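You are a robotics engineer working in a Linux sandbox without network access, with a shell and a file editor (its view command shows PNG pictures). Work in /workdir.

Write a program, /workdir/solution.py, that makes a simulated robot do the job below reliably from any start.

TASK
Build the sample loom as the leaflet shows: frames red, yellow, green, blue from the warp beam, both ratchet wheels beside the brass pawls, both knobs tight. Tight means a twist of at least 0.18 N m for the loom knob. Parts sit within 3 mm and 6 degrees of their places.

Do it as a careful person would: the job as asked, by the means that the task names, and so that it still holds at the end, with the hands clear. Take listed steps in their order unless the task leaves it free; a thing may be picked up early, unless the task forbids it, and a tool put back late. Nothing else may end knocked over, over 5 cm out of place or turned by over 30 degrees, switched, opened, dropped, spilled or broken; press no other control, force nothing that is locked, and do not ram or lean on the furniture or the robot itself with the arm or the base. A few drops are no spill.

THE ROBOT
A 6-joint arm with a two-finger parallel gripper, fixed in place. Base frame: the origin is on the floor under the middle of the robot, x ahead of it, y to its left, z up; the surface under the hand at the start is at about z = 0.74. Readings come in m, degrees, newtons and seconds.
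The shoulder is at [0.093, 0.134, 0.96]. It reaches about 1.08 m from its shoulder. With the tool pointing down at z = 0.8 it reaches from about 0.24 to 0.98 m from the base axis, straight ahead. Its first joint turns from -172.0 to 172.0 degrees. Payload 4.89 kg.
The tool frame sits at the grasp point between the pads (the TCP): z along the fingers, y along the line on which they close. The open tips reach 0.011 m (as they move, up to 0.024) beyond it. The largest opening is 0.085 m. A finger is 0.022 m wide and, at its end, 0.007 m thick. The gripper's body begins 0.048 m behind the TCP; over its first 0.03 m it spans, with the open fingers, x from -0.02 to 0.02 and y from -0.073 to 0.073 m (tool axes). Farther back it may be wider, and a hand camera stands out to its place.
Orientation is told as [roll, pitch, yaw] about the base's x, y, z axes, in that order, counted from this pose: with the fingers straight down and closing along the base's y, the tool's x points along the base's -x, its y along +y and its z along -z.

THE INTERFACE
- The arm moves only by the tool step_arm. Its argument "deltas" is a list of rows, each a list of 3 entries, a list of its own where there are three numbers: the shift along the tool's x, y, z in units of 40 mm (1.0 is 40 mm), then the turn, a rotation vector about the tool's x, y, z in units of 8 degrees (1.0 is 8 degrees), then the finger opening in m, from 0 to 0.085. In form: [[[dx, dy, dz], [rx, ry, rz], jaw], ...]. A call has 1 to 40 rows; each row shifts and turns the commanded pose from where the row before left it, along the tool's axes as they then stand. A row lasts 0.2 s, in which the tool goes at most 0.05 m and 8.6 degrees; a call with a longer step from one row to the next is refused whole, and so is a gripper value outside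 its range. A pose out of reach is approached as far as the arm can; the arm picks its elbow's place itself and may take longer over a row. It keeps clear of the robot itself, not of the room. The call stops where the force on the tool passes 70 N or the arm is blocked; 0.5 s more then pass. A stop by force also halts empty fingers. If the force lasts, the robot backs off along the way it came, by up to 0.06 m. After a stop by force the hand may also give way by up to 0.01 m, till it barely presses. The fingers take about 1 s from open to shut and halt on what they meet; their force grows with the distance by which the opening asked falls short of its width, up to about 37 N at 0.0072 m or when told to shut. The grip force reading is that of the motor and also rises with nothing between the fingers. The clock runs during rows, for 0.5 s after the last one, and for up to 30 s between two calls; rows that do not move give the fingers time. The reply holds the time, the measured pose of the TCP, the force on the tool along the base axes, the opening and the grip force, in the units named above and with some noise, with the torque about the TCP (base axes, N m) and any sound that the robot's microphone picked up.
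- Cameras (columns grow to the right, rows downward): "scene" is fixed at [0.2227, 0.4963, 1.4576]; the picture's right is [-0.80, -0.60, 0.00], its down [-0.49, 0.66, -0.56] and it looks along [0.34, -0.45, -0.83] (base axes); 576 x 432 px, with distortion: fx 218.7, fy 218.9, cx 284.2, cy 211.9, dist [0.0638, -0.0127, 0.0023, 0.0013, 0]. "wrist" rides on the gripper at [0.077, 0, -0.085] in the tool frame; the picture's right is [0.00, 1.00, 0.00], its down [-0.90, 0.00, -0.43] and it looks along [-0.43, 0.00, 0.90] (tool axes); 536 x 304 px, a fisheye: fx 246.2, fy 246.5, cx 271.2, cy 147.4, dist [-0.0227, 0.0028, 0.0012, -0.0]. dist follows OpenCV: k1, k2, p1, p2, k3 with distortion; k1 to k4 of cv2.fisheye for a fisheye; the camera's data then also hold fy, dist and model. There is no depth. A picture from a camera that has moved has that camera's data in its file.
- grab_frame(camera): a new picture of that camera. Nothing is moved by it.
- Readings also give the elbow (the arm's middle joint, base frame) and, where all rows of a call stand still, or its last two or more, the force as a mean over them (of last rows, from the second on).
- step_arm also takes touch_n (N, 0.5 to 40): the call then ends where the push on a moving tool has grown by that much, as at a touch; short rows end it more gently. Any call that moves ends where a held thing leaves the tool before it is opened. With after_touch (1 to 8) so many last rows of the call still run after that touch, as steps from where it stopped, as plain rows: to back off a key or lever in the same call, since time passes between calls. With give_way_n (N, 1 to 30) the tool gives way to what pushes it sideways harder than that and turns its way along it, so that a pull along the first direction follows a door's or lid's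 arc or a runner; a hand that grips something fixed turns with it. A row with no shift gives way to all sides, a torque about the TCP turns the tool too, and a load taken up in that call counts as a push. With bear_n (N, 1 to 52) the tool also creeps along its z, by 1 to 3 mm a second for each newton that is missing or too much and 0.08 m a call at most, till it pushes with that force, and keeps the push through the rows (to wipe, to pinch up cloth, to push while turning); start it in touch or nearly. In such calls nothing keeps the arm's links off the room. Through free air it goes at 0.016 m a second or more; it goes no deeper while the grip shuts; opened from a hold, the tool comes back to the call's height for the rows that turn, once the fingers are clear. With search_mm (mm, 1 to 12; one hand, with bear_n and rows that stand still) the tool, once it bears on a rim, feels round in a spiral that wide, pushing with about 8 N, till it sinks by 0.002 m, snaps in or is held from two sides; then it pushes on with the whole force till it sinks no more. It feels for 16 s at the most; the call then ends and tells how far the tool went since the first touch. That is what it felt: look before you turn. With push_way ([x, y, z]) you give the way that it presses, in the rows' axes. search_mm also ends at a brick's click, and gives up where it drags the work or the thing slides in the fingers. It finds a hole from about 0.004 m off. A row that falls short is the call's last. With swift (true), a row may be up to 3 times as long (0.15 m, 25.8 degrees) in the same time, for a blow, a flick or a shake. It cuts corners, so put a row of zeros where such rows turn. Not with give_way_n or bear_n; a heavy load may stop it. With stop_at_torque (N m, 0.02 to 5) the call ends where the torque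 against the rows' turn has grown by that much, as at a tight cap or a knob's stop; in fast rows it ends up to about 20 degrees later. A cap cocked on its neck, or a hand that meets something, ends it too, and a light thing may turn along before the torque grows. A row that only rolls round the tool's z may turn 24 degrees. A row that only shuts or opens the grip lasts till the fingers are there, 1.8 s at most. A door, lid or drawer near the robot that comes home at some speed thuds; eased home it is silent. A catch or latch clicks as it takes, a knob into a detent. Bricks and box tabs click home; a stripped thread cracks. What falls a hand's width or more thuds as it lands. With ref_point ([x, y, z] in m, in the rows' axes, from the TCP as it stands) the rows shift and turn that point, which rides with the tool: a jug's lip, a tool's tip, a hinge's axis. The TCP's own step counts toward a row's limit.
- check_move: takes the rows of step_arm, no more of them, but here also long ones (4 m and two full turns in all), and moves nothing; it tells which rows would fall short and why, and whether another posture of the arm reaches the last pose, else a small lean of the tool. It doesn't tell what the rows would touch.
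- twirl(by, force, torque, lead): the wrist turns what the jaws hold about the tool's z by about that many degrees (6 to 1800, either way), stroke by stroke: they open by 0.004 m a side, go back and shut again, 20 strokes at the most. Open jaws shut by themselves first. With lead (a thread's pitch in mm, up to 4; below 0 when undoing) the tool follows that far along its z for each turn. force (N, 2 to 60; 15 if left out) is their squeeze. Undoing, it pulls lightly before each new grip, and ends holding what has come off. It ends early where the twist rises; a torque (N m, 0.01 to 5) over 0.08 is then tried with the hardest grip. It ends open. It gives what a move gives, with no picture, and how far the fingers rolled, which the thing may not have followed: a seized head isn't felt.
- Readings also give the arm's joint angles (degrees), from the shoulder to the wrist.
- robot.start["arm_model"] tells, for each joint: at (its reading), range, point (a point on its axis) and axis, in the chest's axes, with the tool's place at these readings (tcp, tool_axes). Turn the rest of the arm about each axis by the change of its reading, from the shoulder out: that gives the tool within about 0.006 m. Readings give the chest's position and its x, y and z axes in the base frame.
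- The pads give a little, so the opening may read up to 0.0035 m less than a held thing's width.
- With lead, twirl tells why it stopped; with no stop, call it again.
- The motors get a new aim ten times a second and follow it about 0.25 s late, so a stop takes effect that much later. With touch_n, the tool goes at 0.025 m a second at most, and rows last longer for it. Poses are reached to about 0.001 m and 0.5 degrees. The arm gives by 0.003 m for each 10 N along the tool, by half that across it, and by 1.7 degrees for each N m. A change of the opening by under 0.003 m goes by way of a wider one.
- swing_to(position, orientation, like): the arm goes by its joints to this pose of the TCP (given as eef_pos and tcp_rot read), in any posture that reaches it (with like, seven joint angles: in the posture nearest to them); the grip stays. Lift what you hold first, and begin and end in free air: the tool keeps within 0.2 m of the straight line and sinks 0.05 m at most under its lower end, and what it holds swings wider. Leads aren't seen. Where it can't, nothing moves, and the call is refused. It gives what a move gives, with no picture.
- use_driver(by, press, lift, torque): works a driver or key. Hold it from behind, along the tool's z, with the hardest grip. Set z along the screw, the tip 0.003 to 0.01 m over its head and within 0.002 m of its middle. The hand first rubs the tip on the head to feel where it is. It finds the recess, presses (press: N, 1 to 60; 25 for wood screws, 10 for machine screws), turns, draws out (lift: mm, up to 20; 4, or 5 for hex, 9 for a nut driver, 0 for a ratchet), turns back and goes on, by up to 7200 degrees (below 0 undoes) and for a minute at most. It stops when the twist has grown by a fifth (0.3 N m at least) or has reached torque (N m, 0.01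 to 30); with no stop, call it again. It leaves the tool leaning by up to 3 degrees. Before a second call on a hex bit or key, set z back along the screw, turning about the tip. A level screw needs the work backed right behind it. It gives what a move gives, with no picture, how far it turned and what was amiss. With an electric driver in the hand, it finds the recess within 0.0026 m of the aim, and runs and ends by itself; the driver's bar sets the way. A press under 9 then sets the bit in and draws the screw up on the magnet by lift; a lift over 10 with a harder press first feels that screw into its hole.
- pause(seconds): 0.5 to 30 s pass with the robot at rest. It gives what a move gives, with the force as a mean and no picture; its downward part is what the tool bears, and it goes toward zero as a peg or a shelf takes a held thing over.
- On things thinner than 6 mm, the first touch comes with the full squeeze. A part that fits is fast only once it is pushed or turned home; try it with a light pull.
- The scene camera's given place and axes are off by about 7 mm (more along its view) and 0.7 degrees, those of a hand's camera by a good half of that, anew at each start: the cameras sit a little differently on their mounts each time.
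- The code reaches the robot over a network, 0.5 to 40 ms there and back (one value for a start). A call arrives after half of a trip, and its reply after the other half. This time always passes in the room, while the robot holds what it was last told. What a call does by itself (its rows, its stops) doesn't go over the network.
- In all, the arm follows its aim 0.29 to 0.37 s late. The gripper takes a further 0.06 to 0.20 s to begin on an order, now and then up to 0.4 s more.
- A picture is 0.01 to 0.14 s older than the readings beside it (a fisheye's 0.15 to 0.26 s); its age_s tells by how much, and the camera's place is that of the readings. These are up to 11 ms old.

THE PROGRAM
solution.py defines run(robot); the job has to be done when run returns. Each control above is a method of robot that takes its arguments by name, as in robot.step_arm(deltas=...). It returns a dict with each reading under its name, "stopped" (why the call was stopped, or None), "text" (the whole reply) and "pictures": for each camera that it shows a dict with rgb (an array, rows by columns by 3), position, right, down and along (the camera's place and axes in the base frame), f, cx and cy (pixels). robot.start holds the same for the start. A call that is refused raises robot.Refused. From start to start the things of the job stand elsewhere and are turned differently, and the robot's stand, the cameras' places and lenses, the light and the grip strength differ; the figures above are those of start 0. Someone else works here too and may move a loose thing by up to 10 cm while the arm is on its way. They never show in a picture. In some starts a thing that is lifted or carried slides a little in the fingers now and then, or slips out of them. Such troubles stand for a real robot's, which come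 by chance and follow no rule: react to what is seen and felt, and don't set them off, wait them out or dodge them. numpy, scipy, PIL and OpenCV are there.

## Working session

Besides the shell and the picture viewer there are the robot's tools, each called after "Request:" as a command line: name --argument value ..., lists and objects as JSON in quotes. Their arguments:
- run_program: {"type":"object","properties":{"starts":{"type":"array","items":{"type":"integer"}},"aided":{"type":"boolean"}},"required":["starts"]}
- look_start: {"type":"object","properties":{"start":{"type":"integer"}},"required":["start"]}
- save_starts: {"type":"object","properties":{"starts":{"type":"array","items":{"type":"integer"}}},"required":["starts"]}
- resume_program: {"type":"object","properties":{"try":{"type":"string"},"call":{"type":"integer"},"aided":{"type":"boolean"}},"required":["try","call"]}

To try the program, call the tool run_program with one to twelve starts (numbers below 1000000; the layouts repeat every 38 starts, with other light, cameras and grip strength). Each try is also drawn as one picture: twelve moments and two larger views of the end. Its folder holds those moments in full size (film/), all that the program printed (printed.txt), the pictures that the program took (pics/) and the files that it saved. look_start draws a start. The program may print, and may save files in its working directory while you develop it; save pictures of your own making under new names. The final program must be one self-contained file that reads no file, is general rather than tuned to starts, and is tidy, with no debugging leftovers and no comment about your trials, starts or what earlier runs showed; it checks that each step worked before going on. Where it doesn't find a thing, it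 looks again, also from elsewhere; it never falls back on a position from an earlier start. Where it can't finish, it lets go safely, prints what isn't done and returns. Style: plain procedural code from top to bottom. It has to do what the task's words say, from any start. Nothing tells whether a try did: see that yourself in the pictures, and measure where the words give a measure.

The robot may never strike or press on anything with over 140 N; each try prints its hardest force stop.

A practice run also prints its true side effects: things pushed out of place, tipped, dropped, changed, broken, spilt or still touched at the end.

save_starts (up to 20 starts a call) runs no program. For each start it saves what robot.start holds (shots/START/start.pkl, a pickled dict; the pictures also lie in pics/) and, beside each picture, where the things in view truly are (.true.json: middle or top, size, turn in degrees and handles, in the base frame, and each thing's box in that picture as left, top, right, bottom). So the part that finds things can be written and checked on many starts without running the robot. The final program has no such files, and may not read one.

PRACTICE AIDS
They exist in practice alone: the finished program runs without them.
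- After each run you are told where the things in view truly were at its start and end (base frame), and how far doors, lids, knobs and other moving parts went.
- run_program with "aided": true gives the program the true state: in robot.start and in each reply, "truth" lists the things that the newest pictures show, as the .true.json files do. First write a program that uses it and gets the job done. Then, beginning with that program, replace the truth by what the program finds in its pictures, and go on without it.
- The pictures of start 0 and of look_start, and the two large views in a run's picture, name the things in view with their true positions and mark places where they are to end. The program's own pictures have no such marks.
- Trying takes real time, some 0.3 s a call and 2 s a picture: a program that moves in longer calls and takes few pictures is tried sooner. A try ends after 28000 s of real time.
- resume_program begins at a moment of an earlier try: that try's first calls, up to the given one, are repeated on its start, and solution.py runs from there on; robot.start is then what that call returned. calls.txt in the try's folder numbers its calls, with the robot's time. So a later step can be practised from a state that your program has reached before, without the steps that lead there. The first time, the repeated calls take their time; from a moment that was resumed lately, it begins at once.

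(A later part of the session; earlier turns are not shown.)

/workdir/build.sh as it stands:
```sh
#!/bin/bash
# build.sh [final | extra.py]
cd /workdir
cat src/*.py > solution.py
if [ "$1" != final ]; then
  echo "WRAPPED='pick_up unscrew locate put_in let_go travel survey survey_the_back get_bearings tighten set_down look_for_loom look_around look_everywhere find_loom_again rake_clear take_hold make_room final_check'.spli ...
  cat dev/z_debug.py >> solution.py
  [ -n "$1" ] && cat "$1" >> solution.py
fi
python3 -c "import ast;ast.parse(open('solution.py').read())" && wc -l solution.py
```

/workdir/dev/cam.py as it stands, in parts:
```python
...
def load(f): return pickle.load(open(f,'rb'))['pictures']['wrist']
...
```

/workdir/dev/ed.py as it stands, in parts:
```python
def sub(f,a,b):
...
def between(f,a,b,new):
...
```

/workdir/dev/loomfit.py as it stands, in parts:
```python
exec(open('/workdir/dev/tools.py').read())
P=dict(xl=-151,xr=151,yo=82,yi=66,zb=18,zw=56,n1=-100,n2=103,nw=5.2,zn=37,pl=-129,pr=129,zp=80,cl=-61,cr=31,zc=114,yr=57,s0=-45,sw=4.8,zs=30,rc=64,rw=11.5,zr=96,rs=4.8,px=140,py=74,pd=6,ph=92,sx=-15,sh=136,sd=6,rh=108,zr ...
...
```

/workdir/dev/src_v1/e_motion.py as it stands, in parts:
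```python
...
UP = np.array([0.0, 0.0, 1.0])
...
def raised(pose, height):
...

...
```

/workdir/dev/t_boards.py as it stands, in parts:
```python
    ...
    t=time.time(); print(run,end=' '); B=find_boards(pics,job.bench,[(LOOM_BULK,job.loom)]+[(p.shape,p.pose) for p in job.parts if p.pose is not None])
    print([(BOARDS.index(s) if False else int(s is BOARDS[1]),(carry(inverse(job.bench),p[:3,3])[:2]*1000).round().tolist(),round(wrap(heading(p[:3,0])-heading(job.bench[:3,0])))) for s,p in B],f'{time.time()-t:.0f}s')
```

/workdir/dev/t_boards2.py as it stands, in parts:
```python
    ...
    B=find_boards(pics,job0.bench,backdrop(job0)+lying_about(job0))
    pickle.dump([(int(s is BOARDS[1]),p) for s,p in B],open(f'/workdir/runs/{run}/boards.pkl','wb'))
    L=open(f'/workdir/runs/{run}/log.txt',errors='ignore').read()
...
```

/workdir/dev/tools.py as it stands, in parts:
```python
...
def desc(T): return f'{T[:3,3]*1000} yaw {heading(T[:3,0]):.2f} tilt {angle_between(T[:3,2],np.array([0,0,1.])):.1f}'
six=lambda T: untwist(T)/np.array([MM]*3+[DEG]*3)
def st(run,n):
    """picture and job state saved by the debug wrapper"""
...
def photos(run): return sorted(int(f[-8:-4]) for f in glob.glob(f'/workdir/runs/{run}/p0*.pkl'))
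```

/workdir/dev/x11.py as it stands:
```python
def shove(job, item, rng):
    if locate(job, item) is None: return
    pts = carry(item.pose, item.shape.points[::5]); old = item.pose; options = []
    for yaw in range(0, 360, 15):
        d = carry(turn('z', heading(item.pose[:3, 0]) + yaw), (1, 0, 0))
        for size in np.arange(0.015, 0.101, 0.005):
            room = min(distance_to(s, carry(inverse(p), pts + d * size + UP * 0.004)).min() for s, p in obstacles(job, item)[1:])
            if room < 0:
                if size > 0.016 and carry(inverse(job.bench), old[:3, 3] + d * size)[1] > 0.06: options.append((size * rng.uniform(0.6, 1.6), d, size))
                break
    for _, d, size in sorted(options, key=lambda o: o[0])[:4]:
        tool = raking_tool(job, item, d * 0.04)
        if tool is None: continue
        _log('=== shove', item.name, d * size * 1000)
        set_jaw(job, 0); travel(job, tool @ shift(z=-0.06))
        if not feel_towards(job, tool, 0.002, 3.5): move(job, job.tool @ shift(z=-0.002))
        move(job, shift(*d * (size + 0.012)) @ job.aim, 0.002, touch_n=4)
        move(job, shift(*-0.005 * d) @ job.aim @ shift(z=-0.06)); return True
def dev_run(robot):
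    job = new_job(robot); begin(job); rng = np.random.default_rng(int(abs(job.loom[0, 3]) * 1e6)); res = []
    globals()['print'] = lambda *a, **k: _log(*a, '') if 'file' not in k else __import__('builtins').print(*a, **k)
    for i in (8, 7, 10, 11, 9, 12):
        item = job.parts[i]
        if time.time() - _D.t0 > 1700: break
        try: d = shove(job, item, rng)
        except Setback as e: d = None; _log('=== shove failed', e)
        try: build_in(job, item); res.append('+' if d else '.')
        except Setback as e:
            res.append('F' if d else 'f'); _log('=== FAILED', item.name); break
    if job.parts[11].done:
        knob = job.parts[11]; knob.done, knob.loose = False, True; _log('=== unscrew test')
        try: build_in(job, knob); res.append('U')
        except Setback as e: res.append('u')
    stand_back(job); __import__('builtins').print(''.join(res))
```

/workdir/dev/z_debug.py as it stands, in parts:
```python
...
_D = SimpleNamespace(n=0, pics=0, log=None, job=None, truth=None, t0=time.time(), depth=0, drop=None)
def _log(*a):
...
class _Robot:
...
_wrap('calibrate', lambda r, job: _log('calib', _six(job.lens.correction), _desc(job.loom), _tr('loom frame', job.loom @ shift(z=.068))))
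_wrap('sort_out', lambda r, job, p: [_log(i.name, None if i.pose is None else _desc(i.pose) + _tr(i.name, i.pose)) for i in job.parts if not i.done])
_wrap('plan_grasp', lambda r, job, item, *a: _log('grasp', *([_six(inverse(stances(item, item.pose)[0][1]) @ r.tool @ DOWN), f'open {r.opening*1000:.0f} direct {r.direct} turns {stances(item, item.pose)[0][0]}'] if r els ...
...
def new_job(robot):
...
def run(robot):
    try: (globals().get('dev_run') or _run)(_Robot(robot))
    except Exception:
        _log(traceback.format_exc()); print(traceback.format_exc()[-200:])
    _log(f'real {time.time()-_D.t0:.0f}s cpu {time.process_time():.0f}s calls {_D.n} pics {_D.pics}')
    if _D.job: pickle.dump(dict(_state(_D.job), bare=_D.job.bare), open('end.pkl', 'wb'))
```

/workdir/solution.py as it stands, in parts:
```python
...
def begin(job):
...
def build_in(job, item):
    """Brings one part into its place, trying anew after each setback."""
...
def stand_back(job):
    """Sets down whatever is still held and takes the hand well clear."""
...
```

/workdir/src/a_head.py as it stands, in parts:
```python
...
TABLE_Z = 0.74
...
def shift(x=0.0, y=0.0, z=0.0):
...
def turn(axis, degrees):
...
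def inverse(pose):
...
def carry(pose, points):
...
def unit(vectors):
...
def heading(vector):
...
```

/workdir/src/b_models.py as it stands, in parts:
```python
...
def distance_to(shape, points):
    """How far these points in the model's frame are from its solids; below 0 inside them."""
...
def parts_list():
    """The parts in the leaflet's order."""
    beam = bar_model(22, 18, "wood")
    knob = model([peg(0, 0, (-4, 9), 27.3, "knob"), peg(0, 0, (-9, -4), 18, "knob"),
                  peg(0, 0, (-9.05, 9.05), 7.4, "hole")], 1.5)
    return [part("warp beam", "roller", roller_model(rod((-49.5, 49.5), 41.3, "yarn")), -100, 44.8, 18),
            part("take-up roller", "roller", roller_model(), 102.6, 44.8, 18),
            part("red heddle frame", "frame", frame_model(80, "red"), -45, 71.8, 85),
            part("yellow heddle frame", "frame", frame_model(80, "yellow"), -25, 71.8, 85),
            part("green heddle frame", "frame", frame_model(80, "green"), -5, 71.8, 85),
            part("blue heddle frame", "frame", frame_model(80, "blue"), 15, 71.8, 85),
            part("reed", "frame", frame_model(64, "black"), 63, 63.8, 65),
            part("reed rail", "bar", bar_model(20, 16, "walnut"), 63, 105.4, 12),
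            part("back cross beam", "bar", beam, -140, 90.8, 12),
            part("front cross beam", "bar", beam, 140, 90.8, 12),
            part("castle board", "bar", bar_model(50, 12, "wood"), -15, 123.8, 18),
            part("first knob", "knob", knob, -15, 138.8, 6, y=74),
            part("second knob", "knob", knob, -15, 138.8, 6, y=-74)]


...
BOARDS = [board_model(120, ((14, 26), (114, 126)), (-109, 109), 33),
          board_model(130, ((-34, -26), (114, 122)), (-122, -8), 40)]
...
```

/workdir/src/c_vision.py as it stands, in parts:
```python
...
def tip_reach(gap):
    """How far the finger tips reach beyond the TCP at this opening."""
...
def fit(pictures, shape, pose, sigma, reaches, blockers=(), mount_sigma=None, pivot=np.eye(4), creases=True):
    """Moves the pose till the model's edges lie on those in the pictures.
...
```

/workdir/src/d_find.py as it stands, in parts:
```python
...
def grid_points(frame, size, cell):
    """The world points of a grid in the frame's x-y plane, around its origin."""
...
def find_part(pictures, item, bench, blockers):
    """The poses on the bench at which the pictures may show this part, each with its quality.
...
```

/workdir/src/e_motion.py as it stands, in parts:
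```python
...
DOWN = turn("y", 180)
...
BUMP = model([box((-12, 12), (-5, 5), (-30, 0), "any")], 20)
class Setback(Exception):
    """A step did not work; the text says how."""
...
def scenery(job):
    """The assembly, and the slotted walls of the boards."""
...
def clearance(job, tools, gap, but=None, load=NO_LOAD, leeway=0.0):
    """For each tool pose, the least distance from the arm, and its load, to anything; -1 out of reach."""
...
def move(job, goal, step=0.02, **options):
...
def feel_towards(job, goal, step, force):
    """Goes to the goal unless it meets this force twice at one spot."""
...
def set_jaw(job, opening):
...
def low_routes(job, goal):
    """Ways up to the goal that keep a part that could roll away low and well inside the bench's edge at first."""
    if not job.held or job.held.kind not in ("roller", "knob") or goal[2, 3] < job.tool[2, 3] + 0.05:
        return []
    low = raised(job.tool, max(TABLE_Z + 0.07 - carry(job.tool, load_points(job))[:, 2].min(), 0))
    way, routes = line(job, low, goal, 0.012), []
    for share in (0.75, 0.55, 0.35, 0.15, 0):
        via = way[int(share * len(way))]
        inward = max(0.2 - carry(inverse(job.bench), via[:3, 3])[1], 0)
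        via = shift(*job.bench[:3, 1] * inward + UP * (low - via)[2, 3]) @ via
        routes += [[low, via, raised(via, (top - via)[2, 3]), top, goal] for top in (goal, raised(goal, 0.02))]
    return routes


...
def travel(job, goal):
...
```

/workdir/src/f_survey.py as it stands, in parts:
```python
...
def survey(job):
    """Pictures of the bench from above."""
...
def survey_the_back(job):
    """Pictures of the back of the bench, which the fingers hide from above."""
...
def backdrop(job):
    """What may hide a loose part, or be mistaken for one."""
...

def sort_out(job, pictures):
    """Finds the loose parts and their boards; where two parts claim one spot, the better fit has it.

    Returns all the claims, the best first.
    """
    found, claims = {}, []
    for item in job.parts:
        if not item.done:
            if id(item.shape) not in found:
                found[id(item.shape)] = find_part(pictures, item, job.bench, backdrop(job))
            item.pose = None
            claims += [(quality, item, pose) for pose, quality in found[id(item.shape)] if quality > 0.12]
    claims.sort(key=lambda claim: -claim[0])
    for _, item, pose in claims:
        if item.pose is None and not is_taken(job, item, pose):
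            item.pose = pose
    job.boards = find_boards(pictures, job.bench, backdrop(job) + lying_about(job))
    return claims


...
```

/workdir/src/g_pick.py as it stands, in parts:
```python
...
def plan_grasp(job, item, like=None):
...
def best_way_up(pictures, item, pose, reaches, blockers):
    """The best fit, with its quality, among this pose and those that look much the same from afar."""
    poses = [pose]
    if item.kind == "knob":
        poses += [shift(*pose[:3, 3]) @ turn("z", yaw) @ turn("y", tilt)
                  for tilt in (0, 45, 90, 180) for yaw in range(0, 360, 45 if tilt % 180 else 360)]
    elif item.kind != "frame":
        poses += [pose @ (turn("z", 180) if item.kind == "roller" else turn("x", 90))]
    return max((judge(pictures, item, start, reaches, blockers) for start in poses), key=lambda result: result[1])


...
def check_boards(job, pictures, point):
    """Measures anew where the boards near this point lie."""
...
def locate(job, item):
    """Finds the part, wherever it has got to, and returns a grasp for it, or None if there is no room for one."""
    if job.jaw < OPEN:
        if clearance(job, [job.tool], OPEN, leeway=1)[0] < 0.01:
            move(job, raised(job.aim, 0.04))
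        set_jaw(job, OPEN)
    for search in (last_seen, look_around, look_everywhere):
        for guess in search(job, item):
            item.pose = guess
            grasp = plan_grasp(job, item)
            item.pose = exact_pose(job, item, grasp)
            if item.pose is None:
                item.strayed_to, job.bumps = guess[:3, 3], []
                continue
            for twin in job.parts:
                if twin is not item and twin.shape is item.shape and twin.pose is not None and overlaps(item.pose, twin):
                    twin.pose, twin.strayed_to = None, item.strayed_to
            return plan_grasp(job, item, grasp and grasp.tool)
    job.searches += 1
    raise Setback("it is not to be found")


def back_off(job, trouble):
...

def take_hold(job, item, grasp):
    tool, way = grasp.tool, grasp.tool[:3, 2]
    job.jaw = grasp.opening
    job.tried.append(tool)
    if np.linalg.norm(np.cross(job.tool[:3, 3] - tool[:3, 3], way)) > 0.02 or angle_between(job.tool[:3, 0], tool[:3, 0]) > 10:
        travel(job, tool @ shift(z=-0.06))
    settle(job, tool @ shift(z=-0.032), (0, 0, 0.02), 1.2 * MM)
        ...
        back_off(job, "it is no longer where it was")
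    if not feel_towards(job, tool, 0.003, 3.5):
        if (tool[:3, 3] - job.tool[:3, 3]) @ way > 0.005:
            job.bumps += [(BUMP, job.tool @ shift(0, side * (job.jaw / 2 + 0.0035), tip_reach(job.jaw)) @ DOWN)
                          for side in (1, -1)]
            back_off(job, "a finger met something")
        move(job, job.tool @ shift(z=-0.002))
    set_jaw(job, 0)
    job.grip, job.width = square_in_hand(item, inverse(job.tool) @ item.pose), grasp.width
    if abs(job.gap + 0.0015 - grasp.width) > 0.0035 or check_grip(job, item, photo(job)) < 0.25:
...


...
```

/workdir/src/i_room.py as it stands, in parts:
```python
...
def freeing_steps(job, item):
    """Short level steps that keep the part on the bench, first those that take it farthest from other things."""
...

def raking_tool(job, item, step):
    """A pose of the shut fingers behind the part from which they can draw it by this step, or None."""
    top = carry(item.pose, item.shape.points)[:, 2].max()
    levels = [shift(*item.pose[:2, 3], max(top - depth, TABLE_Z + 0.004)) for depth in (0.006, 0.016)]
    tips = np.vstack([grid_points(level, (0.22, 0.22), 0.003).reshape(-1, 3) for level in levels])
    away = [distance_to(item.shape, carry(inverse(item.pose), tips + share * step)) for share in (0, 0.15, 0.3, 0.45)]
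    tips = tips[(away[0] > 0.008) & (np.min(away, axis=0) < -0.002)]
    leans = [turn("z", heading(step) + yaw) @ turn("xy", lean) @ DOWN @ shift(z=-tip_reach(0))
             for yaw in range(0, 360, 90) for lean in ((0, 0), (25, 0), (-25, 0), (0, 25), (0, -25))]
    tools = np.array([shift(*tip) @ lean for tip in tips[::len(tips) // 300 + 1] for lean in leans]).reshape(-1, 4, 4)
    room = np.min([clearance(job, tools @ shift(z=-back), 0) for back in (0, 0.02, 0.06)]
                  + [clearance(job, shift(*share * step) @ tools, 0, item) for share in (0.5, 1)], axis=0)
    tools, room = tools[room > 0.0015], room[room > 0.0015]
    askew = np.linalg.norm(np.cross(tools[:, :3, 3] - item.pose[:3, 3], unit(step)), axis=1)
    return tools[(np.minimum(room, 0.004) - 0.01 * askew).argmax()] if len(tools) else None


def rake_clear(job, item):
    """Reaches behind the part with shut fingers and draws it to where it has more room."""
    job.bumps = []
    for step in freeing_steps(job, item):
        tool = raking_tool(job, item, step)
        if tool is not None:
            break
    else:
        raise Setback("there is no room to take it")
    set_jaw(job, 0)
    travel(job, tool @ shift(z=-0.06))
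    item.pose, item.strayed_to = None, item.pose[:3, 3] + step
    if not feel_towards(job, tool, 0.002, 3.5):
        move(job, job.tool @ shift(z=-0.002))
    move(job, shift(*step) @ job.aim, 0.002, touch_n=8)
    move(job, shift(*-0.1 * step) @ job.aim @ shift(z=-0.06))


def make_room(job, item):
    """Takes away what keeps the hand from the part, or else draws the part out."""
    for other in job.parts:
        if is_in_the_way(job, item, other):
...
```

```bash
cd /workdir && export OMP_NUM_THREADS=1 && cat > /tmp/e.py <<'EOF'
exec(open('/workdir/dev/ed.py').read())
sub('g_pick.py','''    elif item.kind != "frame":
        poses += [pose @ (turn("z", 180) if item.kind == "roller" else turn("x", 90))]
''','''    elif item.kind == "roller":
        poses += [pose @ turn("z", 180)]
    elif item.kind == "bar":
        level = heading(np.cross(UP, pose[:3, 0]) @ pose[:3, 1:3])
        poses += [pose @ turn("x", level + roll) for roll in (0, 90)]
''')
sub('e_motion.py','''    """Ways up to the goal that keep a part that could roll away low and well inside the bench's edge at first."""
    if not job.held or job.held.kind not in ("roller", "knob") or goal[2, 3] < job.tool[2, 3] + 0.05:
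''','''    """Ways up to the goal that keep the held part low, and well inside the bench's edge, as far as they can."""
    if not job.held or goal[2, 3] < job.tool[2, 3] + 0.05:
''')
sub('f_survey.py','''def sort_out(job, pictures):
    """Finds the loose parts and their boards; where two parts claim one spot, the better fit has it.

    Returns all the claims, the best first.
    """
    found, claims = {}, []
    for item in job.parts:
        if not item.done:
            if id(item.shape) not in found:
                found[id(item.shape)] = find_part(pictures, item, job.bench, backdrop(job))
            item.pose = None
            claims += [(quality, item, pose) for pose, quality in found[id(item.shape)] if quality > 0.12]
''','''def sort_out(job, pictures, but=None):
    """Finds the loose parts and their boards; where two parts claim one spot, the better fit has it.

    The spot where a part was last seen counts as a weak fit. Returns all the claims, the best first.
    """
    found, claims = {}, []
    for item in job.parts:
        if not (item.done or item is but):
            if id(item.shape) not in found:
                found[id(item.shape)] = find_part(pictures, item, job.bench, backdrop(job))
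            claims += [(quality, item, pose) for pose, quality in found[id(item.shape)] if quality > 0.12]
            claims += [(0.3, item, item.pose)] * (item.pose is not None)
            item.pose = None
''')
sub('g_pick.py','''    """Finds the part, wherever it has got to, and returns a grasp for it, or None if there is no room for one."""
''','''    """Finds the part, wherever it has got to, and returns a grasp for it, or None if there is no room for one.

    A part that has strayed may have pushed others, so the bench is then surveyed anew.
    """
''')
sub('g_pick.py','''                    twin.pose, twin.strayed_to = None, item.strayed_to
''','''                    twin.pose, twin.strayed_to = None, item.strayed_to
            if search is look_around:
                sort_out(job, survey(job) + survey_the_back(job), but=item)
''')
sub('g_pick.py','''def take_hold(job, item, grasp):
    tool, way = grasp.tool, grasp.tool[:3, 2]
''','''def reach_in(job, tool):
    """Feels the fingers' way down to this pose, and notes where they meet something."""
    if not feel_towards(job, tool, 0.003, 3.5):
        if (tool[:3, 3] - job.tool[:3, 3]) @ tool[:3, 2] > 0.005:
            job.bumps += [(BUMP, job.tool @ shift(0, side * (job.jaw / 2 + 0.0035), tip_reach(job.jaw)) @ DOWN)
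                          for side in (1, -1)]
            back_off(job, "a finger met something")
        move(job, job.tool @ shift(z=-0.002))


def take_hold(job, item, grasp):
    tool, way = grasp.tool, grasp.tool[:3, 2]
''')
sub('g_pick.py','''    if not feel_towards(job, tool, 0.003, 3.5):
        if (tool[:3, 3] - job.tool[:3, 3]) @ way > 0.005:
            job.bumps += [(BUMP, job.tool @ shift(0, side * (job.jaw / 2 + 0.0035), tip_reach(job.jaw)) @ DOWN)
                          for side in (1, -1)]
            back_off(job, "a finger met something")
        move(job, job.tool @ shift(z=-0.002))
    set_jaw(job, 0)
''','''    reach_in(job, tool)
    set_jaw(job, 0)
''')
between('i_room.py','def raking_tool','def make_room','''def raking_tool(job, item, step):
    """An untried pose of the shut fingers behind the part from which they can draw it by this step, or None."""
    heights = carry(item.pose, item.shape.points)[:, 2]
    levels = np.maximum(heights.max() - [0.008, 0.016], max(heights.min(), TABLE_Z) + 0.004)
    tips = np.vstack([grid_points(shift(*item.pose[:2, 3], z), (0.22, 0.22), 0.003) for z in levels]).reshape(-1, 3)
    away = [distance_to(item.shape, carry(inverse(item.pose), tips + share * step)) for share in (0, 0.15, 0.3, 0.45)]
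    tips = tips[(away[0] > 0.008) & (np.min(away, axis=0) < -0.002)]
    leans = [raised(turn("z", heading(step) + yaw) @ turn("xy", lean) @ DOWN @ shift(z=-tip_reach(0)), 0.004 * any(lean))
             for yaw in range(0, 360, 90) for lean in ((0, 0), (25, 0), (-25, 0), (0, 25), (0, -25))]
    tools = np.array([shift(*tip) @ lean for tip in tips[::len(tips) // 300 + 1] for lean in leans]).reshape(-1, 4, 4)
    for other in job.tried:
        tools = tools[np.linalg.norm((tools - other)[:, :3, 3], axis=1) > 0.015]
    room = np.min([clearance(job, tools @ shift(z=-back), 0) for back in (0, 0.02, 0.06)]
                  + [clearance(job, shift(*share * step) @ tools, 0, item) for share in (0.25, 0.5, 0.75, 1)], axis=0)
    tools, room = tools[room > 0.0015], room[room > 0.0015]
    askew = np.linalg.norm(np.cross(tools[:, :3, 3] - item.pose[:3, 3], unit(step)), axis=1)
    return tools[(np.minimum(room, 0.004) - 0.01 * askew).argmax()] if len(tools) else None


def rake_clear(job, item):
    """Reaches behind the part with shut fingers and draws it to where it has more room."""
    job.bumps = []
    for step in freeing_steps(job, item):
        tool = raking_tool(job, item, step)
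        if tool is not None:
            break
    else:
        raise Setback("there is no room to take it")
    job.tried.append(tool)
    set_jaw(job, 0)
    travel(job, tool @ shift(z=-0.06))
    reach_in(job, tool)
    item.pose, item.strayed_to = None, item.pose[:3, 3] + step
    move(job, shift(*step) @ job.aim, 0.002, touch_n=8)
    move(job, shift(*-0.1 * step) @ job.aim @ shift(z=-0.06))


''')
EOF
python3 /tmp/e.py; cat dev/ed.py; grep -n "^def " src/i_room.py
cat > /tmp/t.py <<'EOF'
exec(open('/workdir/dev/tools.py').read())
def go(run,a,legacy):
    ns=photos(run); a=min(n for n in ns if n>=a); b=ns[ns.index(a)+1]
    p1,_=st(run,a); p2,job=st(run,b)
    if legacy: job.boards=[(BOARDS[i],p) for i,p in pickle.load(open(f'/workdir/runs/{run}/boards.pkl','rb'))]
    item=job.by['back cross beam']; pics=[p1,p2]
    check_boards(job,pics,item.pose[:3,3])
    item.pose,q=best_way_up(pics,item,item.pose,(16,10,6,3,2),scenery(job))
    for p in job.parts[:8]: p.done=True
    bp=[p for s,p in job.boards if s is BOARDS[0]][0]
    print(run,a,round(q,2),'in board',desc(inverse(bp)@item.pose))
    for step in freeing_steps(job,item):
        t=time.time(); tool=raking_tool(job,item,step)
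        print(' step',(step@item.pose[:3,:3]*1000).round(),None if tool is None else six(inverse(item.pose)@tool@shift(z=tip_reach(0))@DOWN),f'{time.time()-t:.0f}s')
        if tool is not None: break
    item.pose=shift(*step*0.75)@item.pose
    t=time.time(); r=plan_grasp(job,item); print(' grasp after',r and (six(inverse(item.pose)@r.tool@DOWN),r.opening,r.direct),f'{time.time()-t:.0f}s')
if sys.argv[1]=='a':
    for a in (361,438): go('027_start25',a,True)
else:
    go('028_start25',56,False); go('028_start50',52,False)
EOF
python3 /tmp/t.py a > /tmp/o1.txt 2>&1 & python3 /tmp/t.py b > /tmp/o2.txt 2>&1; wait; cat /tmp/o1.txt /tmp/o2.txt
```

```text
def sub(f,a,b):
    f='/workdir/src/'+f if '/' not in f else f
    s=open(f).read(); assert s.count(a)==1,(f,a,s.count(a)); open(f,'w').write(s.replace(a,b))
def between(f,a,b,new):
    f='/workdir/src/'+f if '/' not in f else f
    s=open(f).read(); i=s.index(a); j=s.index(b,i) if b else len(s); open(f,'w').write(s[:i]+new+s[j:])
3:def is_in_the_way(job, item, other):
13:def freeing_steps(job, item):
26:def raking_tool(job, item, step):
45:def rake_clear(job, item):
63:def make_room(job, item):
027_start25 361 0.96 in board [33.45  2.82 15.85] yaw 0.21 tilt 0.5
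 step [ -0. -50.   0.] [82.7  30.86  5.03 19.96 19.96 88.38] 3s
 grasp after (array([-8.  ,  0.  , 17.72,  0.  , -0.  ,  0.  ]), np.float64(0.041999999999999996), True) 0s
027_start25 438 0.84 in board [  -1.09 -120.92   15.57] yaw -179.71 tilt 0.9
 step [-48.  13.   1.] [102.51   0.96  -7.27   1.34   0.15 165.  ] 1s
 grasp after (array([-72.  ,   0.  ,  17.72,  -0.  ,  -0.  ,   0.  ]), np.float64(0.041999999999999996), True) 0s
028_start25 56 0.81 in board [-9.37  3.12 16.73] yaw 0.29 tilt 2.3
 step [ -0. -50.   2.] None 3s
 step [-13. -48.   2.] None 3s
 step [ 13. -48.   2.] None 2s
 step [-25. -43.   1.] None 2s
 step [ 25. -43.   2.] None 2s
 step [-35. -35.   1.] None 3s
 step [ 35. -35.   2.] None 3s
 step [-43. -25.   0.] [ 95.94  -1.33   7.73  11.44  20.84 -59.28] 1s
 grasp after (array([  8.  ,   0.  ,  17.72,   0.  ,  -0.  , 180.  ]), np.float64(0.034), True) 0s
028_start50 53 0.87 in board [-8.4   3.22 16.66] yaw 0.24 tilt 3.1
 step [ -0. -50.   3.] None 3s
 step [-13. -48.   2.] None 3s
 step [ 13. -48.   3.] None 3s
 step [-25. -43.   2.] None 2s
 step [ 25. -43.   3.] None 2s
 step [-35. -35.   1.] None 3s
 step [ 35. -35.   2.] None 3s
 step [-43. -25.   1.] None 1s
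 step [ 43. -25.   2.] [-99.64   3.25  -2.78  21.65  -7.95 -29.13] 1s
 grasp after (array([  8.  ,  -0.  ,  17.72,   0.  ,  -0.  , 180.  ]), np.float64(0.034), True) 0s
```

```bash
cd /workdir && export OMP_NUM_THREADS=1 && python3 - <<'EOF'
s=open('dev/z_debug.py').read()
s=s.replace("(globals().get('dev_run') or _run)(_Robot(robot))","('truth' in robot.start and globals().get('dev_run') or _run)(_Robot(robot))")
open('dev/z_debug.py','w').write(s)
s=open('dev/x11.py').read()
s=s[:s.index('def dev_run')].replace("def shove(job, item, rng):","def shove(job, item, rng, way=None):").replace("        for size in np.arange","        if way is not None and d @ way < 0.8: continue\n        for size in np.arange")
s+='''def dev_run(robot):
    job = new_job(robot); begin(job); rng = np.random.default_rng(int(abs(job.loom[0, 3]) * 1e6)); res = []
    globals()['print'] = lambda *a, **k: _log(*a, '') if 'file' not in k else __import__('builtins').print(*a, **k)
    for i, item in enumerate(job.parts):
        d = None
        if time.time() - _D.t0 > 2700: break
        if i == 8:
            try:
                board = [p for s, p in job.boards if s is BOARDS[0]][0]; twin = job.parts[9]
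                if (item.pose - twin.pose)[:3, 3] @ board[:3, 1] < 0: item.pose, twin.pose = twin.pose, item.pose
                d = shove(job, item, rng, board[:3, 1])
            except (Setback, IndexError, TypeError) as e: _log('=== shove failed', e)
        try: build_in(job, item); res.append('+' if d else '.')
        except Setback as e:
            res.append('F' if d else 'f'); _log('=== FAILED', item.name); break
    stand_back(job); __import__('builtins').print(''.join(res))
'''
open('dev/x12.py','w').write(s)
EOF
./build.sh dev/x12.py; python3 -m pyflakes solution.py 2>/dev/null | head
```

```text
1883 solution.py
```

Request:
run_program --starts '[63,88,77,99,40,44,48,52]' --aided true

```text
start 63: the program ran to its end; ended at 537 s after 297 calls; force stops 0; side effects: none; picture: runs/029_start63/film.png
truly, at the start (base frame, m): loom frame middle [0.595, -0.388, 0.808], turned 140.0 degrees; red heddle frame middle [0.807, -0.216, 0.793], turned -128.0 degrees; yellow heddle frame middle [0.888, -0.113, 0.793], turned -128.0 degrees; green heddle frame middle [0.78, -0.251, 0.793], turned -128.0 degrees; blue heddle frame middle [0.861, -0.147, 0.793], turned -128.0 degrees; reed middle [0.834, -0.182, 0.785], turned -128.0 degrees; warp beam middle [0.428, -0.544, 0.773], turned -134.0 degrees; take-up roller middle [0.379, -0.594, 0.773], turned -134.0 degrees; cross beam middle [0.739, -0.108, 0.758], turned -38.0 degrees; cross beam middle [0.692, -0.071, 0.758], turned -38.0 degrees; reed rail middle [0.29, -0.583, 0.757], turned 49.0 degrees; castle board middle [0.325, -0.733, 0.755], turned -120.0 degrees; loom knob middle [0.285, -0.479, 0.758], turned -134.0 degrees; loom knob middle [0.189, -0.568, 0.758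], turned -147.0 degrees
truly, at the end (base frame, m): loom frame middle [0.595, -0.388, 0.808], turned 140.0 degrees; red heddle frame middle [0.628, -0.418, 0.812], turned 140.0 degrees; yellow heddle frame middle [0.613, -0.406, 0.812], turned 140.0 degrees; green heddle frame middle [0.597, -0.393, 0.812], turned 140.0 degrees; blue heddle frame middle [0.582, -0.381, 0.812], turned 140.0 degrees; reed middle [0.546, -0.349, 0.804], turned 140.0 degrees; warp beam middle [0.672, -0.451, 0.785], turned 140.0 degrees; take-up roller middle [0.517, -0.322, 0.785], turned 140.0 degrees; cross beam middle [0.789, -0.146, 0.758], turned -39.0 degrees; cross beam middle [0.701, -0.076, 0.758], turned -38.0 degrees; reed rail middle [0.546, -0.35, 0.846], turned 140.0 degrees; castle board middle [0.325, -0.733, 0.755], turned -120.0 degrees; loom knob middle [0.285, -0.479, 0.758], turned -134.0 degrees; loom knob middle [0.189, -0.568, 0.758], turned -147.0 degrees; shaft board middle [0.788, -0.145, 0.756], turned -128.0 degrees

start 88: the program ran to its end; ended at 446 s after 256 calls; force stops 0; side effects: none; picture: runs/029_start88/film.png
truly, at the start (base frame, m): loom frame middle [0.515, -0.454, 0.808], turned 145.0 degrees; red heddle frame middle [0.754, -0.231, 0.793], turned -135.0 degrees; yellow heddle frame middle [0.847, -0.137, 0.793], turned -135.0 degrees; green heddle frame middle [0.723, -0.262, 0.793], turned -135.0 degrees; blue heddle frame middle [0.816, -0.168, 0.793], turned -135.0 degrees; reed middle [0.785, -0.2, 0.785], turned -135.0 degrees; warp beam middle [0.391, -0.566, 0.773], turned -135.0 degrees; take-up roller middle [0.3, -0.761, 0.775], turned 29.0 degrees; cross beam middle [0.699, -0.115,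 0.758], turned -45.0 degrees; cross beam middle [0.656, -0.073, 0.758], turned -45.0 degrees; reed rail middle [0.302, -0.657, 0.757], turned -135.0 degrees; castle board middle [0.254, -0.704, 0.755], turned -135.0 degrees; loom knob middle [0.252, -0.527, 0.758], turned -173.0 degrees; loom knob middle [0.161, -0.51, 0.753], turned -78.0 degrees; shaft board middle [0.735, -0.15, 0.756], turned -135.0 degrees
truly, at the end (base frame, m): loom frame middle [0.515, -0.454, 0.808], turned 145.0 degrees; red heddle frame middle [0.551, -0.482, 0.812], turned 146.0 degrees; yellow heddle frame middle [0.534, -0.471, 0.812], turned 146.0 degrees; green heddle frame middle [0.519, -0.459, 0.812], turned 145.0 degrees; blue heddle frame middle [0.501, -0.448, 0.812], turned 146.0 degrees; reed middle [0.462, -0.42, 0.804], turned 146.0 degrees; warp beam middle [0.597, -0.51, 0.785], turned 146.0 degrees; take-up roller middle [0.43, -0.396, 0.785], turned 146.0 degrees; cross beam middle [0.699, -0.115, 0.758], turned -45.0 degrees; cross beam middle [0.656, -0.073, 0.758], turned -45.0 degrees; reed rail middle [0.268, -0.586, 0.757], turned -136.0 degrees; castle board middle [0.254, -0.704, 0.755], turned -135.0 degrees; loom knob middle [0.252, -0.527, 0.758], turned -173.0 degrees; loom knob middle [0.161, -0.51, 0.753], turned -78.0 degrees; shaft board middle [0.735, -0.15, 0.756], turned -135.0 degrees

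start 77: the program ran to its end; ended at 483 s after 273 calls; force stops 0; side effects: none; picture: runs/029_start77/film.png
truly, at the start (base frame, m): loom frame middle [0.591, -0.416, 0.808], turned -32.0 degrees; red heddle frame middle [0.813, -0.294, 0.793], turned -135.0 degrees; yellow heddle frame middle [0.906, -0.2, 0.793], turned -135.0 degrees; green heddle frame middle [0.782, -0.325, 0.793], turned -135.0 degrees; blue heddle frame middle [0.875, -0.231, 0.793], turned -135.0 degrees; reed middle [0.844, -0.263, 0.785], turned -135.0 degrees; warp beam middle [0.429, -0.615, 0.773], turned -135.0 degrees; take-up roller middle [0.379, -0.665, 0.773], turned -135.0 degrees; cross beam middle [0.759, -0.178, 0.758], turned -45.0 degrees; cross beam middle [0.716, -0.136, 0.758], turned -45.0 degrees; reed rail middle [0.285, -0.463, 0.748], turned 129.0 degrees; castle board middle [0.209, -0.829, 0.746], turned 16.0 degrees; loom knob middle [0.301, -0.525, 0.758], turned -99.0 degrees; loom knob middle [0.156, -0.652, 0.758], turned -20.0 degrees; beam board middle [0.329, -0.654, 0.76], turned -135.0 degrees
truly, at the end (base frame, m): loom frame middle [0.59, -0.416, 0.808], turned -32.0 degrees; red heddle frame middle [0.553, -0.392, 0.812], turned 148.0 degrees; yellow heddle frame middle [0.569, -0.402, 0.812], turned 148.0 degrees; green heddle frame middle [0.588, -0.412, 0.812], turned 148.0 degrees; blue heddle frame middle [0.604, -0.423, 0.812], turned 148.0 degrees; reed middle [0.646, -0.448, 0.804], turned 148.0 degrees; warp beam middle [0.506, -0.364, 0.785], turned -31.0 degrees; take-up roller middle [0.677, -0.471, 0.785], turned -32.0 degrees; cross beam middle [0.796, -0.233, 0.758], turned -45.0 degrees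; cross beam middle [0.723, -0.146, 0.758], turned -45.0 degrees; reed rail middle [0.646, -0.447, 0.846], turned 148.0 degrees; castle board middle [0.209, -0.829, 0.746], turned 16.0 degrees; loom knob middle [0.301, -0.525, 0.758], turned -99.0 degrees; loom knob middle [0.156, -0.652, 0.758], turned -20.0 degrees; shaft board middle [0.802, -0.224, 0.756], turned -135.0 degrees

start 99: the program ran to its end; ended at 479 s after 271 calls; force stops 0; side effects: none; picture: runs/029_start99/film.png
truly, at the start (base frame, m): loom frame middle [0.562, -0.462, 0.808], turned -60.0 degrees; red heddle frame middle [0.753, -0.302, 0.793], turned -131.0 degrees; yellow heddle frame middle [0.84, -0.203, 0.793], turned -131.0 degrees; green heddle frame middle [0.724, -0.335, 0.793], turned -131.0 degrees; blue heddle frame middle [0.811, -0.236, 0.793], turned -131.0 degrees; reed middle [0.782, -0.269, 0.785], turned -131.0 degrees; warp beam middle [0.393, -0.651, 0.773], turned -135.0 degrees; take-up roller middle [0.344, -0.7, 0.773], turned -135.0 degrees; cross beam middle [0.692, -0.19, 0.758], turned -41.0 degrees; cross beam middle [0.647, -0.15, 0.758], turned -41.0 degrees; reed rail middle [0.353, -0.805, 0.757], turned 34.0 degrees; castle board middle [0.153, -0.838, 0.746], turned -173.0 degrees; loom knob middle [0.205, -0.515, 0.749], turned 137.0 degrees; loom knob middle [0.177, -0.694, 0.758], turned -111.0 degrees; shaft board middle [0.73, -0.223, 0.756], turned -131.0 degrees
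truly, at the end (base frame, m): loom frame middle [0.562, -0.462, 0.808], turned -60.0 degrees; red heddle frame middle [0.542, -0.421, 0.812], turned 120.0 degrees; yellow heddle frame middle [0.552, -0.439, 0.812], turned 120.0 degrees; green heddle frame middle [0.561, -0.456, 0.812], turned -61.0 degrees; blue heddle frame middle [0.572, -0.473, 0.812], turned 120.0 degrees; reed middle [0.595, -0.516, 0.804], turned 120.0 degrees; warp beam middle [0.513, -0.375, 0.785], turned -60.0 degrees; take-up roller middle [0.613, -0.551, 0.785], turned -60.0 degrees; cross beam middle [0.734, -0.243, 0.758], turned -41.0 degrees; cross beam middle [0.654, -0.161, 0.758], turned -41.0 degrees; reed rail middle [0.595, -0.515, 0.846], turned 120.0 degrees; castle board middle [0.153, -0.838, 0.746], turned -173.0 degrees; loom knob middle [0.205, -0.515, 0.749], turned 137.0 degrees; loom knob middle [0.177, -0.694, 0.758], turned -111.0 degrees; shaft board middle [0.738, -0.234, 0.756], turned -131.0 degrees

start 40: the program ran to its end; ended at 511 s after 282 calls; force stops 0; side effects: none; picture: runs/029_start40/film.png
truly, at the start (base frame, m): loom frame middle [0.636, -0.269, 0.808], turned 130.0 degrees; red heddle frame middle [0.83, -0.173, 0.793], turned -136.0 degrees; yellow heddle frame middle [0.925, -0.081, 0.793], turned -136.0 degrees; green heddle frame middle [0.799, -0.203, 0.793], turned -136.0 degrees; blue heddle frame middle [0.894, -0.112, 0.793], turned -136.0 degrees; reed middle [0.862, -0.142, 0.785], turned -136.0 degrees; warp beam middle [0.499, -0.472, 0.762], turned -52.0 degrees; take-up roller middle [0.182, -0.635, 0.754], turned 46.0 degrees; cross beam middle [0.779, -0.056, 0.758], turned -46.0 degrees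; cross beam middle [0.714, -0.022, 0.758], turned 132.0 degrees; reed rail middle [0.357, -0.628, 0.757], turned -138.0 degrees; castle board middle [0.312, -0.709, 0.755], turned -162.0 degrees; loom knob middle [0.426, -0.409, 0.749], turned 111.0 degrees; loom knob middle [0.228, -0.484, 0.758], turned -55.0 degrees; beam board middle [0.35, -0.574, 0.76], turned -138.0 degrees
truly, at the end (base frame, m): loom frame middle [0.636, -0.269, 0.808], turned 130.0 degrees; red heddle frame middle [0.663, -0.305, 0.812], turned 129.0 degrees; yellow heddle frame middle [0.65, -0.291, 0.812], turned 130.0 degrees; green heddle frame middle [0.637, -0.275, 0.812], turned 130.0 degrees; blue heddle frame middle [0.625, -0.259, 0.812], turned 130.0 degrees; reed middle [0.594, -0.222, 0.804], turned 130.0 degrees; warp beam middle [0.699, -0.347, 0.785], turned 130.0 degrees; take-up roller middle [0.57, -0.191, 0.785], turned 130.0 degrees; cross beam middle [0.797, -0.11, 0.758], turned -47.0 degrees; cross beam middle [0.714, -0.022, 0.758], turned 132.0 degrees; reed rail middle [0.595, -0.222, 0.846], turned -50.0 degrees; castle board middle [0.312, -0.709, 0.755], turned -162.0 degrees; loom knob middle [0.426, -0.409, 0.749], turned 111.0 degrees; loom knob middle [0.228, -0.484, 0.758], turned -55.0 degrees; shaft board middle [0.814, -0.092, 0.756], turned -136.0 degrees

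start 44: the program ran to its end; ended at 501 s after 276 calls; force stops 0; side effects: none; picture: runs/029_start44/film.png
truly, at the start (base frame, m): loom frame middle [0.458, -0.317, 0.808], turned -155.0 degrees; red heddle frame middle [0.729, -0.211, 0.793], turned -135.0 degrees; yellow heddle frame middle [0.822, -0.118, 0.793], turned -135.0 degrees; green heddle frame middle [0.698, -0.243, 0.793], turned -135.0 degrees; blue heddle frame middle [0.791, -0.149, 0.793], turned -135.0 degrees; reed middle [0.76, -0.18, 0.785], turned -135.0 degrees; warp beam middle [0.35, -0.533, 0.773], turned -134.0 degrees; take-up roller middle [0.183, -0.706, 0.766], turned -159.0 degrees; cross beam middle [0.675, -0.095, 0.758], turned -45.0 degrees; cross beam middle [0.633, -0.053, 0.758], turned -45.0 degrees; reed rail middle [0.262, -0.626, 0.757], turned -134.0 degrees; castle board middle [0.152, -0.725, 0.746], turned 48.0 degrees; loom knob middle [0.222, -0.454, 0.758], turned -23.0 degrees; loom knob middle [0.084, -0.538, 0.758], turned 32.0 degrees; beam board middle [0.251, -0.573, 0.76], turned -134.0 degrees; loom leaflet middle [0.743, -0.613, 0.873], turned -138.0 degrees
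truly, at the end (base frame, m): loom frame middle [0.458, -0.317, 0.808], turned -155.0 degrees; red heddle frame middle [0.5, -0.3, 0.812], turned -154.0 degrees; yellow heddle frame middle [0.482, -0.308, 0.812], turned -154.0 degrees; green heddle frame middle [0.464, -0.317, 0.812], turned -155.0 degrees; blue heddle frame middle [0.445, -0.325, 0.812], turned -155.0 degrees; reed middle [0.402, -0.347, 0.804], turned -154.0 degrees; warp beam middle [0.547, -0.274, 0.785], turned -154.0 degrees; take-up roller middle [0.364, -0.361, 0.785], turned -154.0 degrees; cross beam middle [0.696, -0.151, 0.758], turned -45.0 degrees; cross beam middle [0.634, -0.054, 0.758], turned -45.0 degrees; reed rail middle [0.402, -0.346, 0.846], turned -154.0 degrees; castle board middle [0.152, -0.725, 0.746], turned 48.0 degrees; loom knob middle [0.222, -0.454, 0.758], turned -22.0 degrees; loom knob middle [0.084, -0.538, 0.758], turned 32.0 degrees; shaft board middle [0.711, -0.132, 0.756], turned -135.0 degrees

start 48: the program ran to its end; ended at 517 s after 290 calls; force stops 0; side effects: none; picture: runs/029_start48/film.png
truly, at the start (base frame, m): loom frame middle [0.554, -0.42, 0.808], turned -150.0 degrees; red heddle frame middle [0.787, -0.27, 0.793], turned -141.0 degrees; yellow heddle frame middle [0.889, -0.187, 0.793], turned -141.0 degrees; green heddle frame middle [0.753, -0.298, 0.793], turned -141.0 degrees; blue heddle frame middle [0.855, -0.215, 0.793], turned -141.0 degrees; reed middle [0.821, -0.243, 0.785], turned -141.0 degrees; warp beam middle [0.437, -0.628, 0.773], turned -137.0 degrees; take-up roller middle [0.619, -0.696, 0.755], turned 132.0 degrees; cross beam middle [0.722, -0.159, 0.758], turned 135.0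 degrees; cross beam middle [0.707, -0.103, 0.758], turned -51.0 degrees; reed rail middle [0.29, -0.827, 0.756], turned -35.0 degrees; castle board middle [0.232, -0.759, 0.754], turned 131.0 degrees; loom knob middle [0.227, -0.524, 0.749], turned 84.0 degrees; loom knob middle [0.202, -0.662, 0.758], turned -89.0 degrees
truly, at the end (base frame, m): loom frame middle [0.554, -0.42, 0.808], turned -150.0 degrees; red heddle frame middle [0.594, -0.399, 0.812], turned -150.0 degrees; yellow heddle frame middle [0.576, -0.409, 0.812], turned -150.0 degrees; green heddle frame middle [0.558, -0.419, 0.812], turned -150.0 degrees; blue heddle frame middle [0.542, -0.429, 0.812], turned -150.0 degrees; reed middle [0.5, -0.454, 0.804], turned -149.0 degrees; warp beam middle [0.64, -0.37, 0.785], turned -150.0 degrees; take-up roller middle [0.465, -0.472, 0.785], turned 30.0 degrees; cross beam middle [0.675, -0.351, 0.831], turned -150.0 degrees; cross beam middle [0.687, -0.125, 0.758], turned -51.0 degrees; reed rail middle [0.5, -0.454, 0.846], turned 30.0 degrees; castle board middle [0.232, -0.759, 0.754], turned 131.0 degrees; loom knob middle [0.227, -0.524, 0.749], turned 84.0 degrees; loom knob middle [0.202, -0.662, 0.758], turned -89.0 degrees; shaft board middle [0.777, -0.188, 0.756], turned -141.0 degrees

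start 52: the program ran to its end; ended at 442 s after 243 calls; force stops 0; side effects: none; picture: runs/029_start52/film.png
truly, at the start (base frame, m): loom frame middle [0.535, -0.293, 0.808], turned 130.0 degrees; red heddle frame middle [0.777, -0.186, 0.793], turned -132.0 degrees; yellow heddle frame middle [0.865, -0.087, 0.793], turned -132.0 degrees; green heddle frame middle [0.748, -0.219, 0.793], turned -132.0 degrees; blue heddle frame middle [0.836, -0.12, 0.793], turned -132.0 degrees; reed middle [0.807, -0.153, 0.785], turned -132.0 degrees; warp beam middle [0.418, -0.517, 0.773], turned -133.0 degrees; take-up roller middle [0.547, -0.609, 0.754], turned 140.0 degrees; cross beam middle [0.717, -0.074, 0.758], turned -42.0 degrees; cross beam middle [0.663, -0.063, 0.758], turned -43.0 degrees; reed rail middle [0.142, -0.692, 0.748], turned 17.0 degrees; castle board middle [0.362, -0.679, 0.755], turned -147.0 degrees; loom knob middle [0.281, -0.497, 0.758], turned -52.0 degrees; loom knob middle [0.092, -0.507, 0.749], turned -5.0 degrees; shaft board middle [0.754, -0.107, 0.756], turned -132.0 degrees
truly, at the end (base frame, m): loom frame middle [0.535, -0.293, 0.808], turned 130.0 degrees; red heddle frame middle [0.564, -0.328, 0.812], turned 130.0 degrees; yellow heddle frame middle [0.551, -0.313, 0.812], turned 130.0 degrees; green heddle frame middle [0.538, -0.298, 0.812], turned 130.0 degrees; blue heddle frame middle [0.525, -0.283, 0.812], turned 130.0 degrees; reed middle [0.494, -0.246, 0.804], turned 130.0 degrees; warp beam middle [0.6, -0.368, 0.785], turned 130.0 degrees; take-up roller middle [0.469, -0.215, 0.785], turned -49.0 degrees; cross beam middle [0.717, -0.074, 0.758], turned -42.0 degrees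; cross beam middle [0.663, -0.063, 0.758], turned -43.0 degrees; reed rail middle [0.199, -0.638, 0.754], turned 41.0 degrees; castle board middle [0.362, -0.679, 0.755], turned -147.0 degrees; loom knob middle [0.281, -0.497, 0.758], turned -52.0 degrees; loom knob middle [0.092, -0.507, 0.749], turned -5.0 degrees; shaft board middle [0.754, -0.107, 0.756], turned -132.0 degrees
```

```bash
cd /workdir; df -h . /tmp | cat; du -sh runs; for s in 63 88 48; do ls runs/029_start$s | wc -l; cat runs/029_start$s/printed.txt; tail -n 12 runs/029_start$s/log.txt | cut -c1-200; done
```

```text
Filesystem      Size  Used Avail Use% Mounted on
/dev/vda        252G  8.1G   74G  10% /
/dev/vda        252G  8.1G   74G  10% /
6.6G	runs
100
  File "solution.py", line 1803, in g
    if after: after(r, *a, **k)
              ~~~~~^^^^^^^^^^^^
TypeError: <lambda>() got an unexpected keyword argument 'but'

^^^^^^^^^^^^^^^^^^^^^^^^^^^^^^^^^^
  File "solution.py", line 1803, in g
    if after: after(r, *a, **k)
              ~~~~~^^^^^^^^^^^^
TypeError: <lambda>() got an unexpected keyword argument 'but'
 
real 727s cpu 62s calls 297 pics 92
94
  File "solution.py", line 1803, in g
    if after: after(r, *a, **k)
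              ~~~~~^^^^^^^^^^^^
TypeError: <lambda>() got an unexpected keyword argument 'but'

^^^^^^^^^^^^^^^^^^^^^^^^^^^^^^^^^^
  File "solution.py", line 1803, in g
    if after: after(r, *a, **k)
              ~~~~~^^^^^^^^^^^^
TypeError: <lambda>() got an unexpected keyword argument 'but'
 
real 598s cpu 58s calls 256 pics 86
105
  File "solution.py", line 1803, in g
    if after: after(r, *a, **k)
              ~~~~~^^^^^^^^^^^^
TypeError: <lambda>() got an unexpected keyword argument 'but'

^^^^^^^^^^^^^^^^^^^^^^^^^^^^^^^^^^
  File "solution.py", line 1803, in g
    if after: after(r, *a, **k)
              ~~~~~^^^^^^^^^^^^
TypeError: <lambda>() got an unexpected keyword argument 'but'
 
real 713s cpu 60s calls 290 pics 97
```

```bash
cd /workdir && sed -i "s/_wrap('sort_out', lambda r, job, p: /_wrap('sort_out', lambda r, job, p, **k: /" dev/z_debug.py && grep -n "_wrap('sort_out'" dev/z_debug.py | cut -c1-80 && ./build.sh dev/x12.py && for s in 63 88 77 99 40 44 48 52; do echo == $s $(grep -h "=== shove\|Setback\|DOUBT" runs/029_start$s/log.txt | cut -c1-60 | tr '\n' ';' | sed 's/  */ /g'); done; rm -rf runs/02[0-2]_start*/p0*.pkl
```

```text
71:_wrap('sort_out', lambda r, job, p, **k: [_log(i.name, None if i.pose is None
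1883 solution.py
== 63 === shove back cross beam [ 43.25 -33.98 0. ];
== 88 !! Setback take_hold it is no longer where it was; !! Setback pick_up it is no longer where it was;
== 77 === shove back cross beam [ 27.77 -47.48 0. ];
== 99 === shove back cross beam [ 33.38 -49.86 0. ];
== 40 === shove back cross beam [ 14.35 -58.26 0. ];
== 44 === shove back cross beam [ 16.67 -62.82 0. ];
== 48 === shove back cross beam [ 62.9 -16.41 0. ];
== 52 !! Setback travel it slipped out of the fingers; !! Setback put_in it slipped out of the fingers;
```

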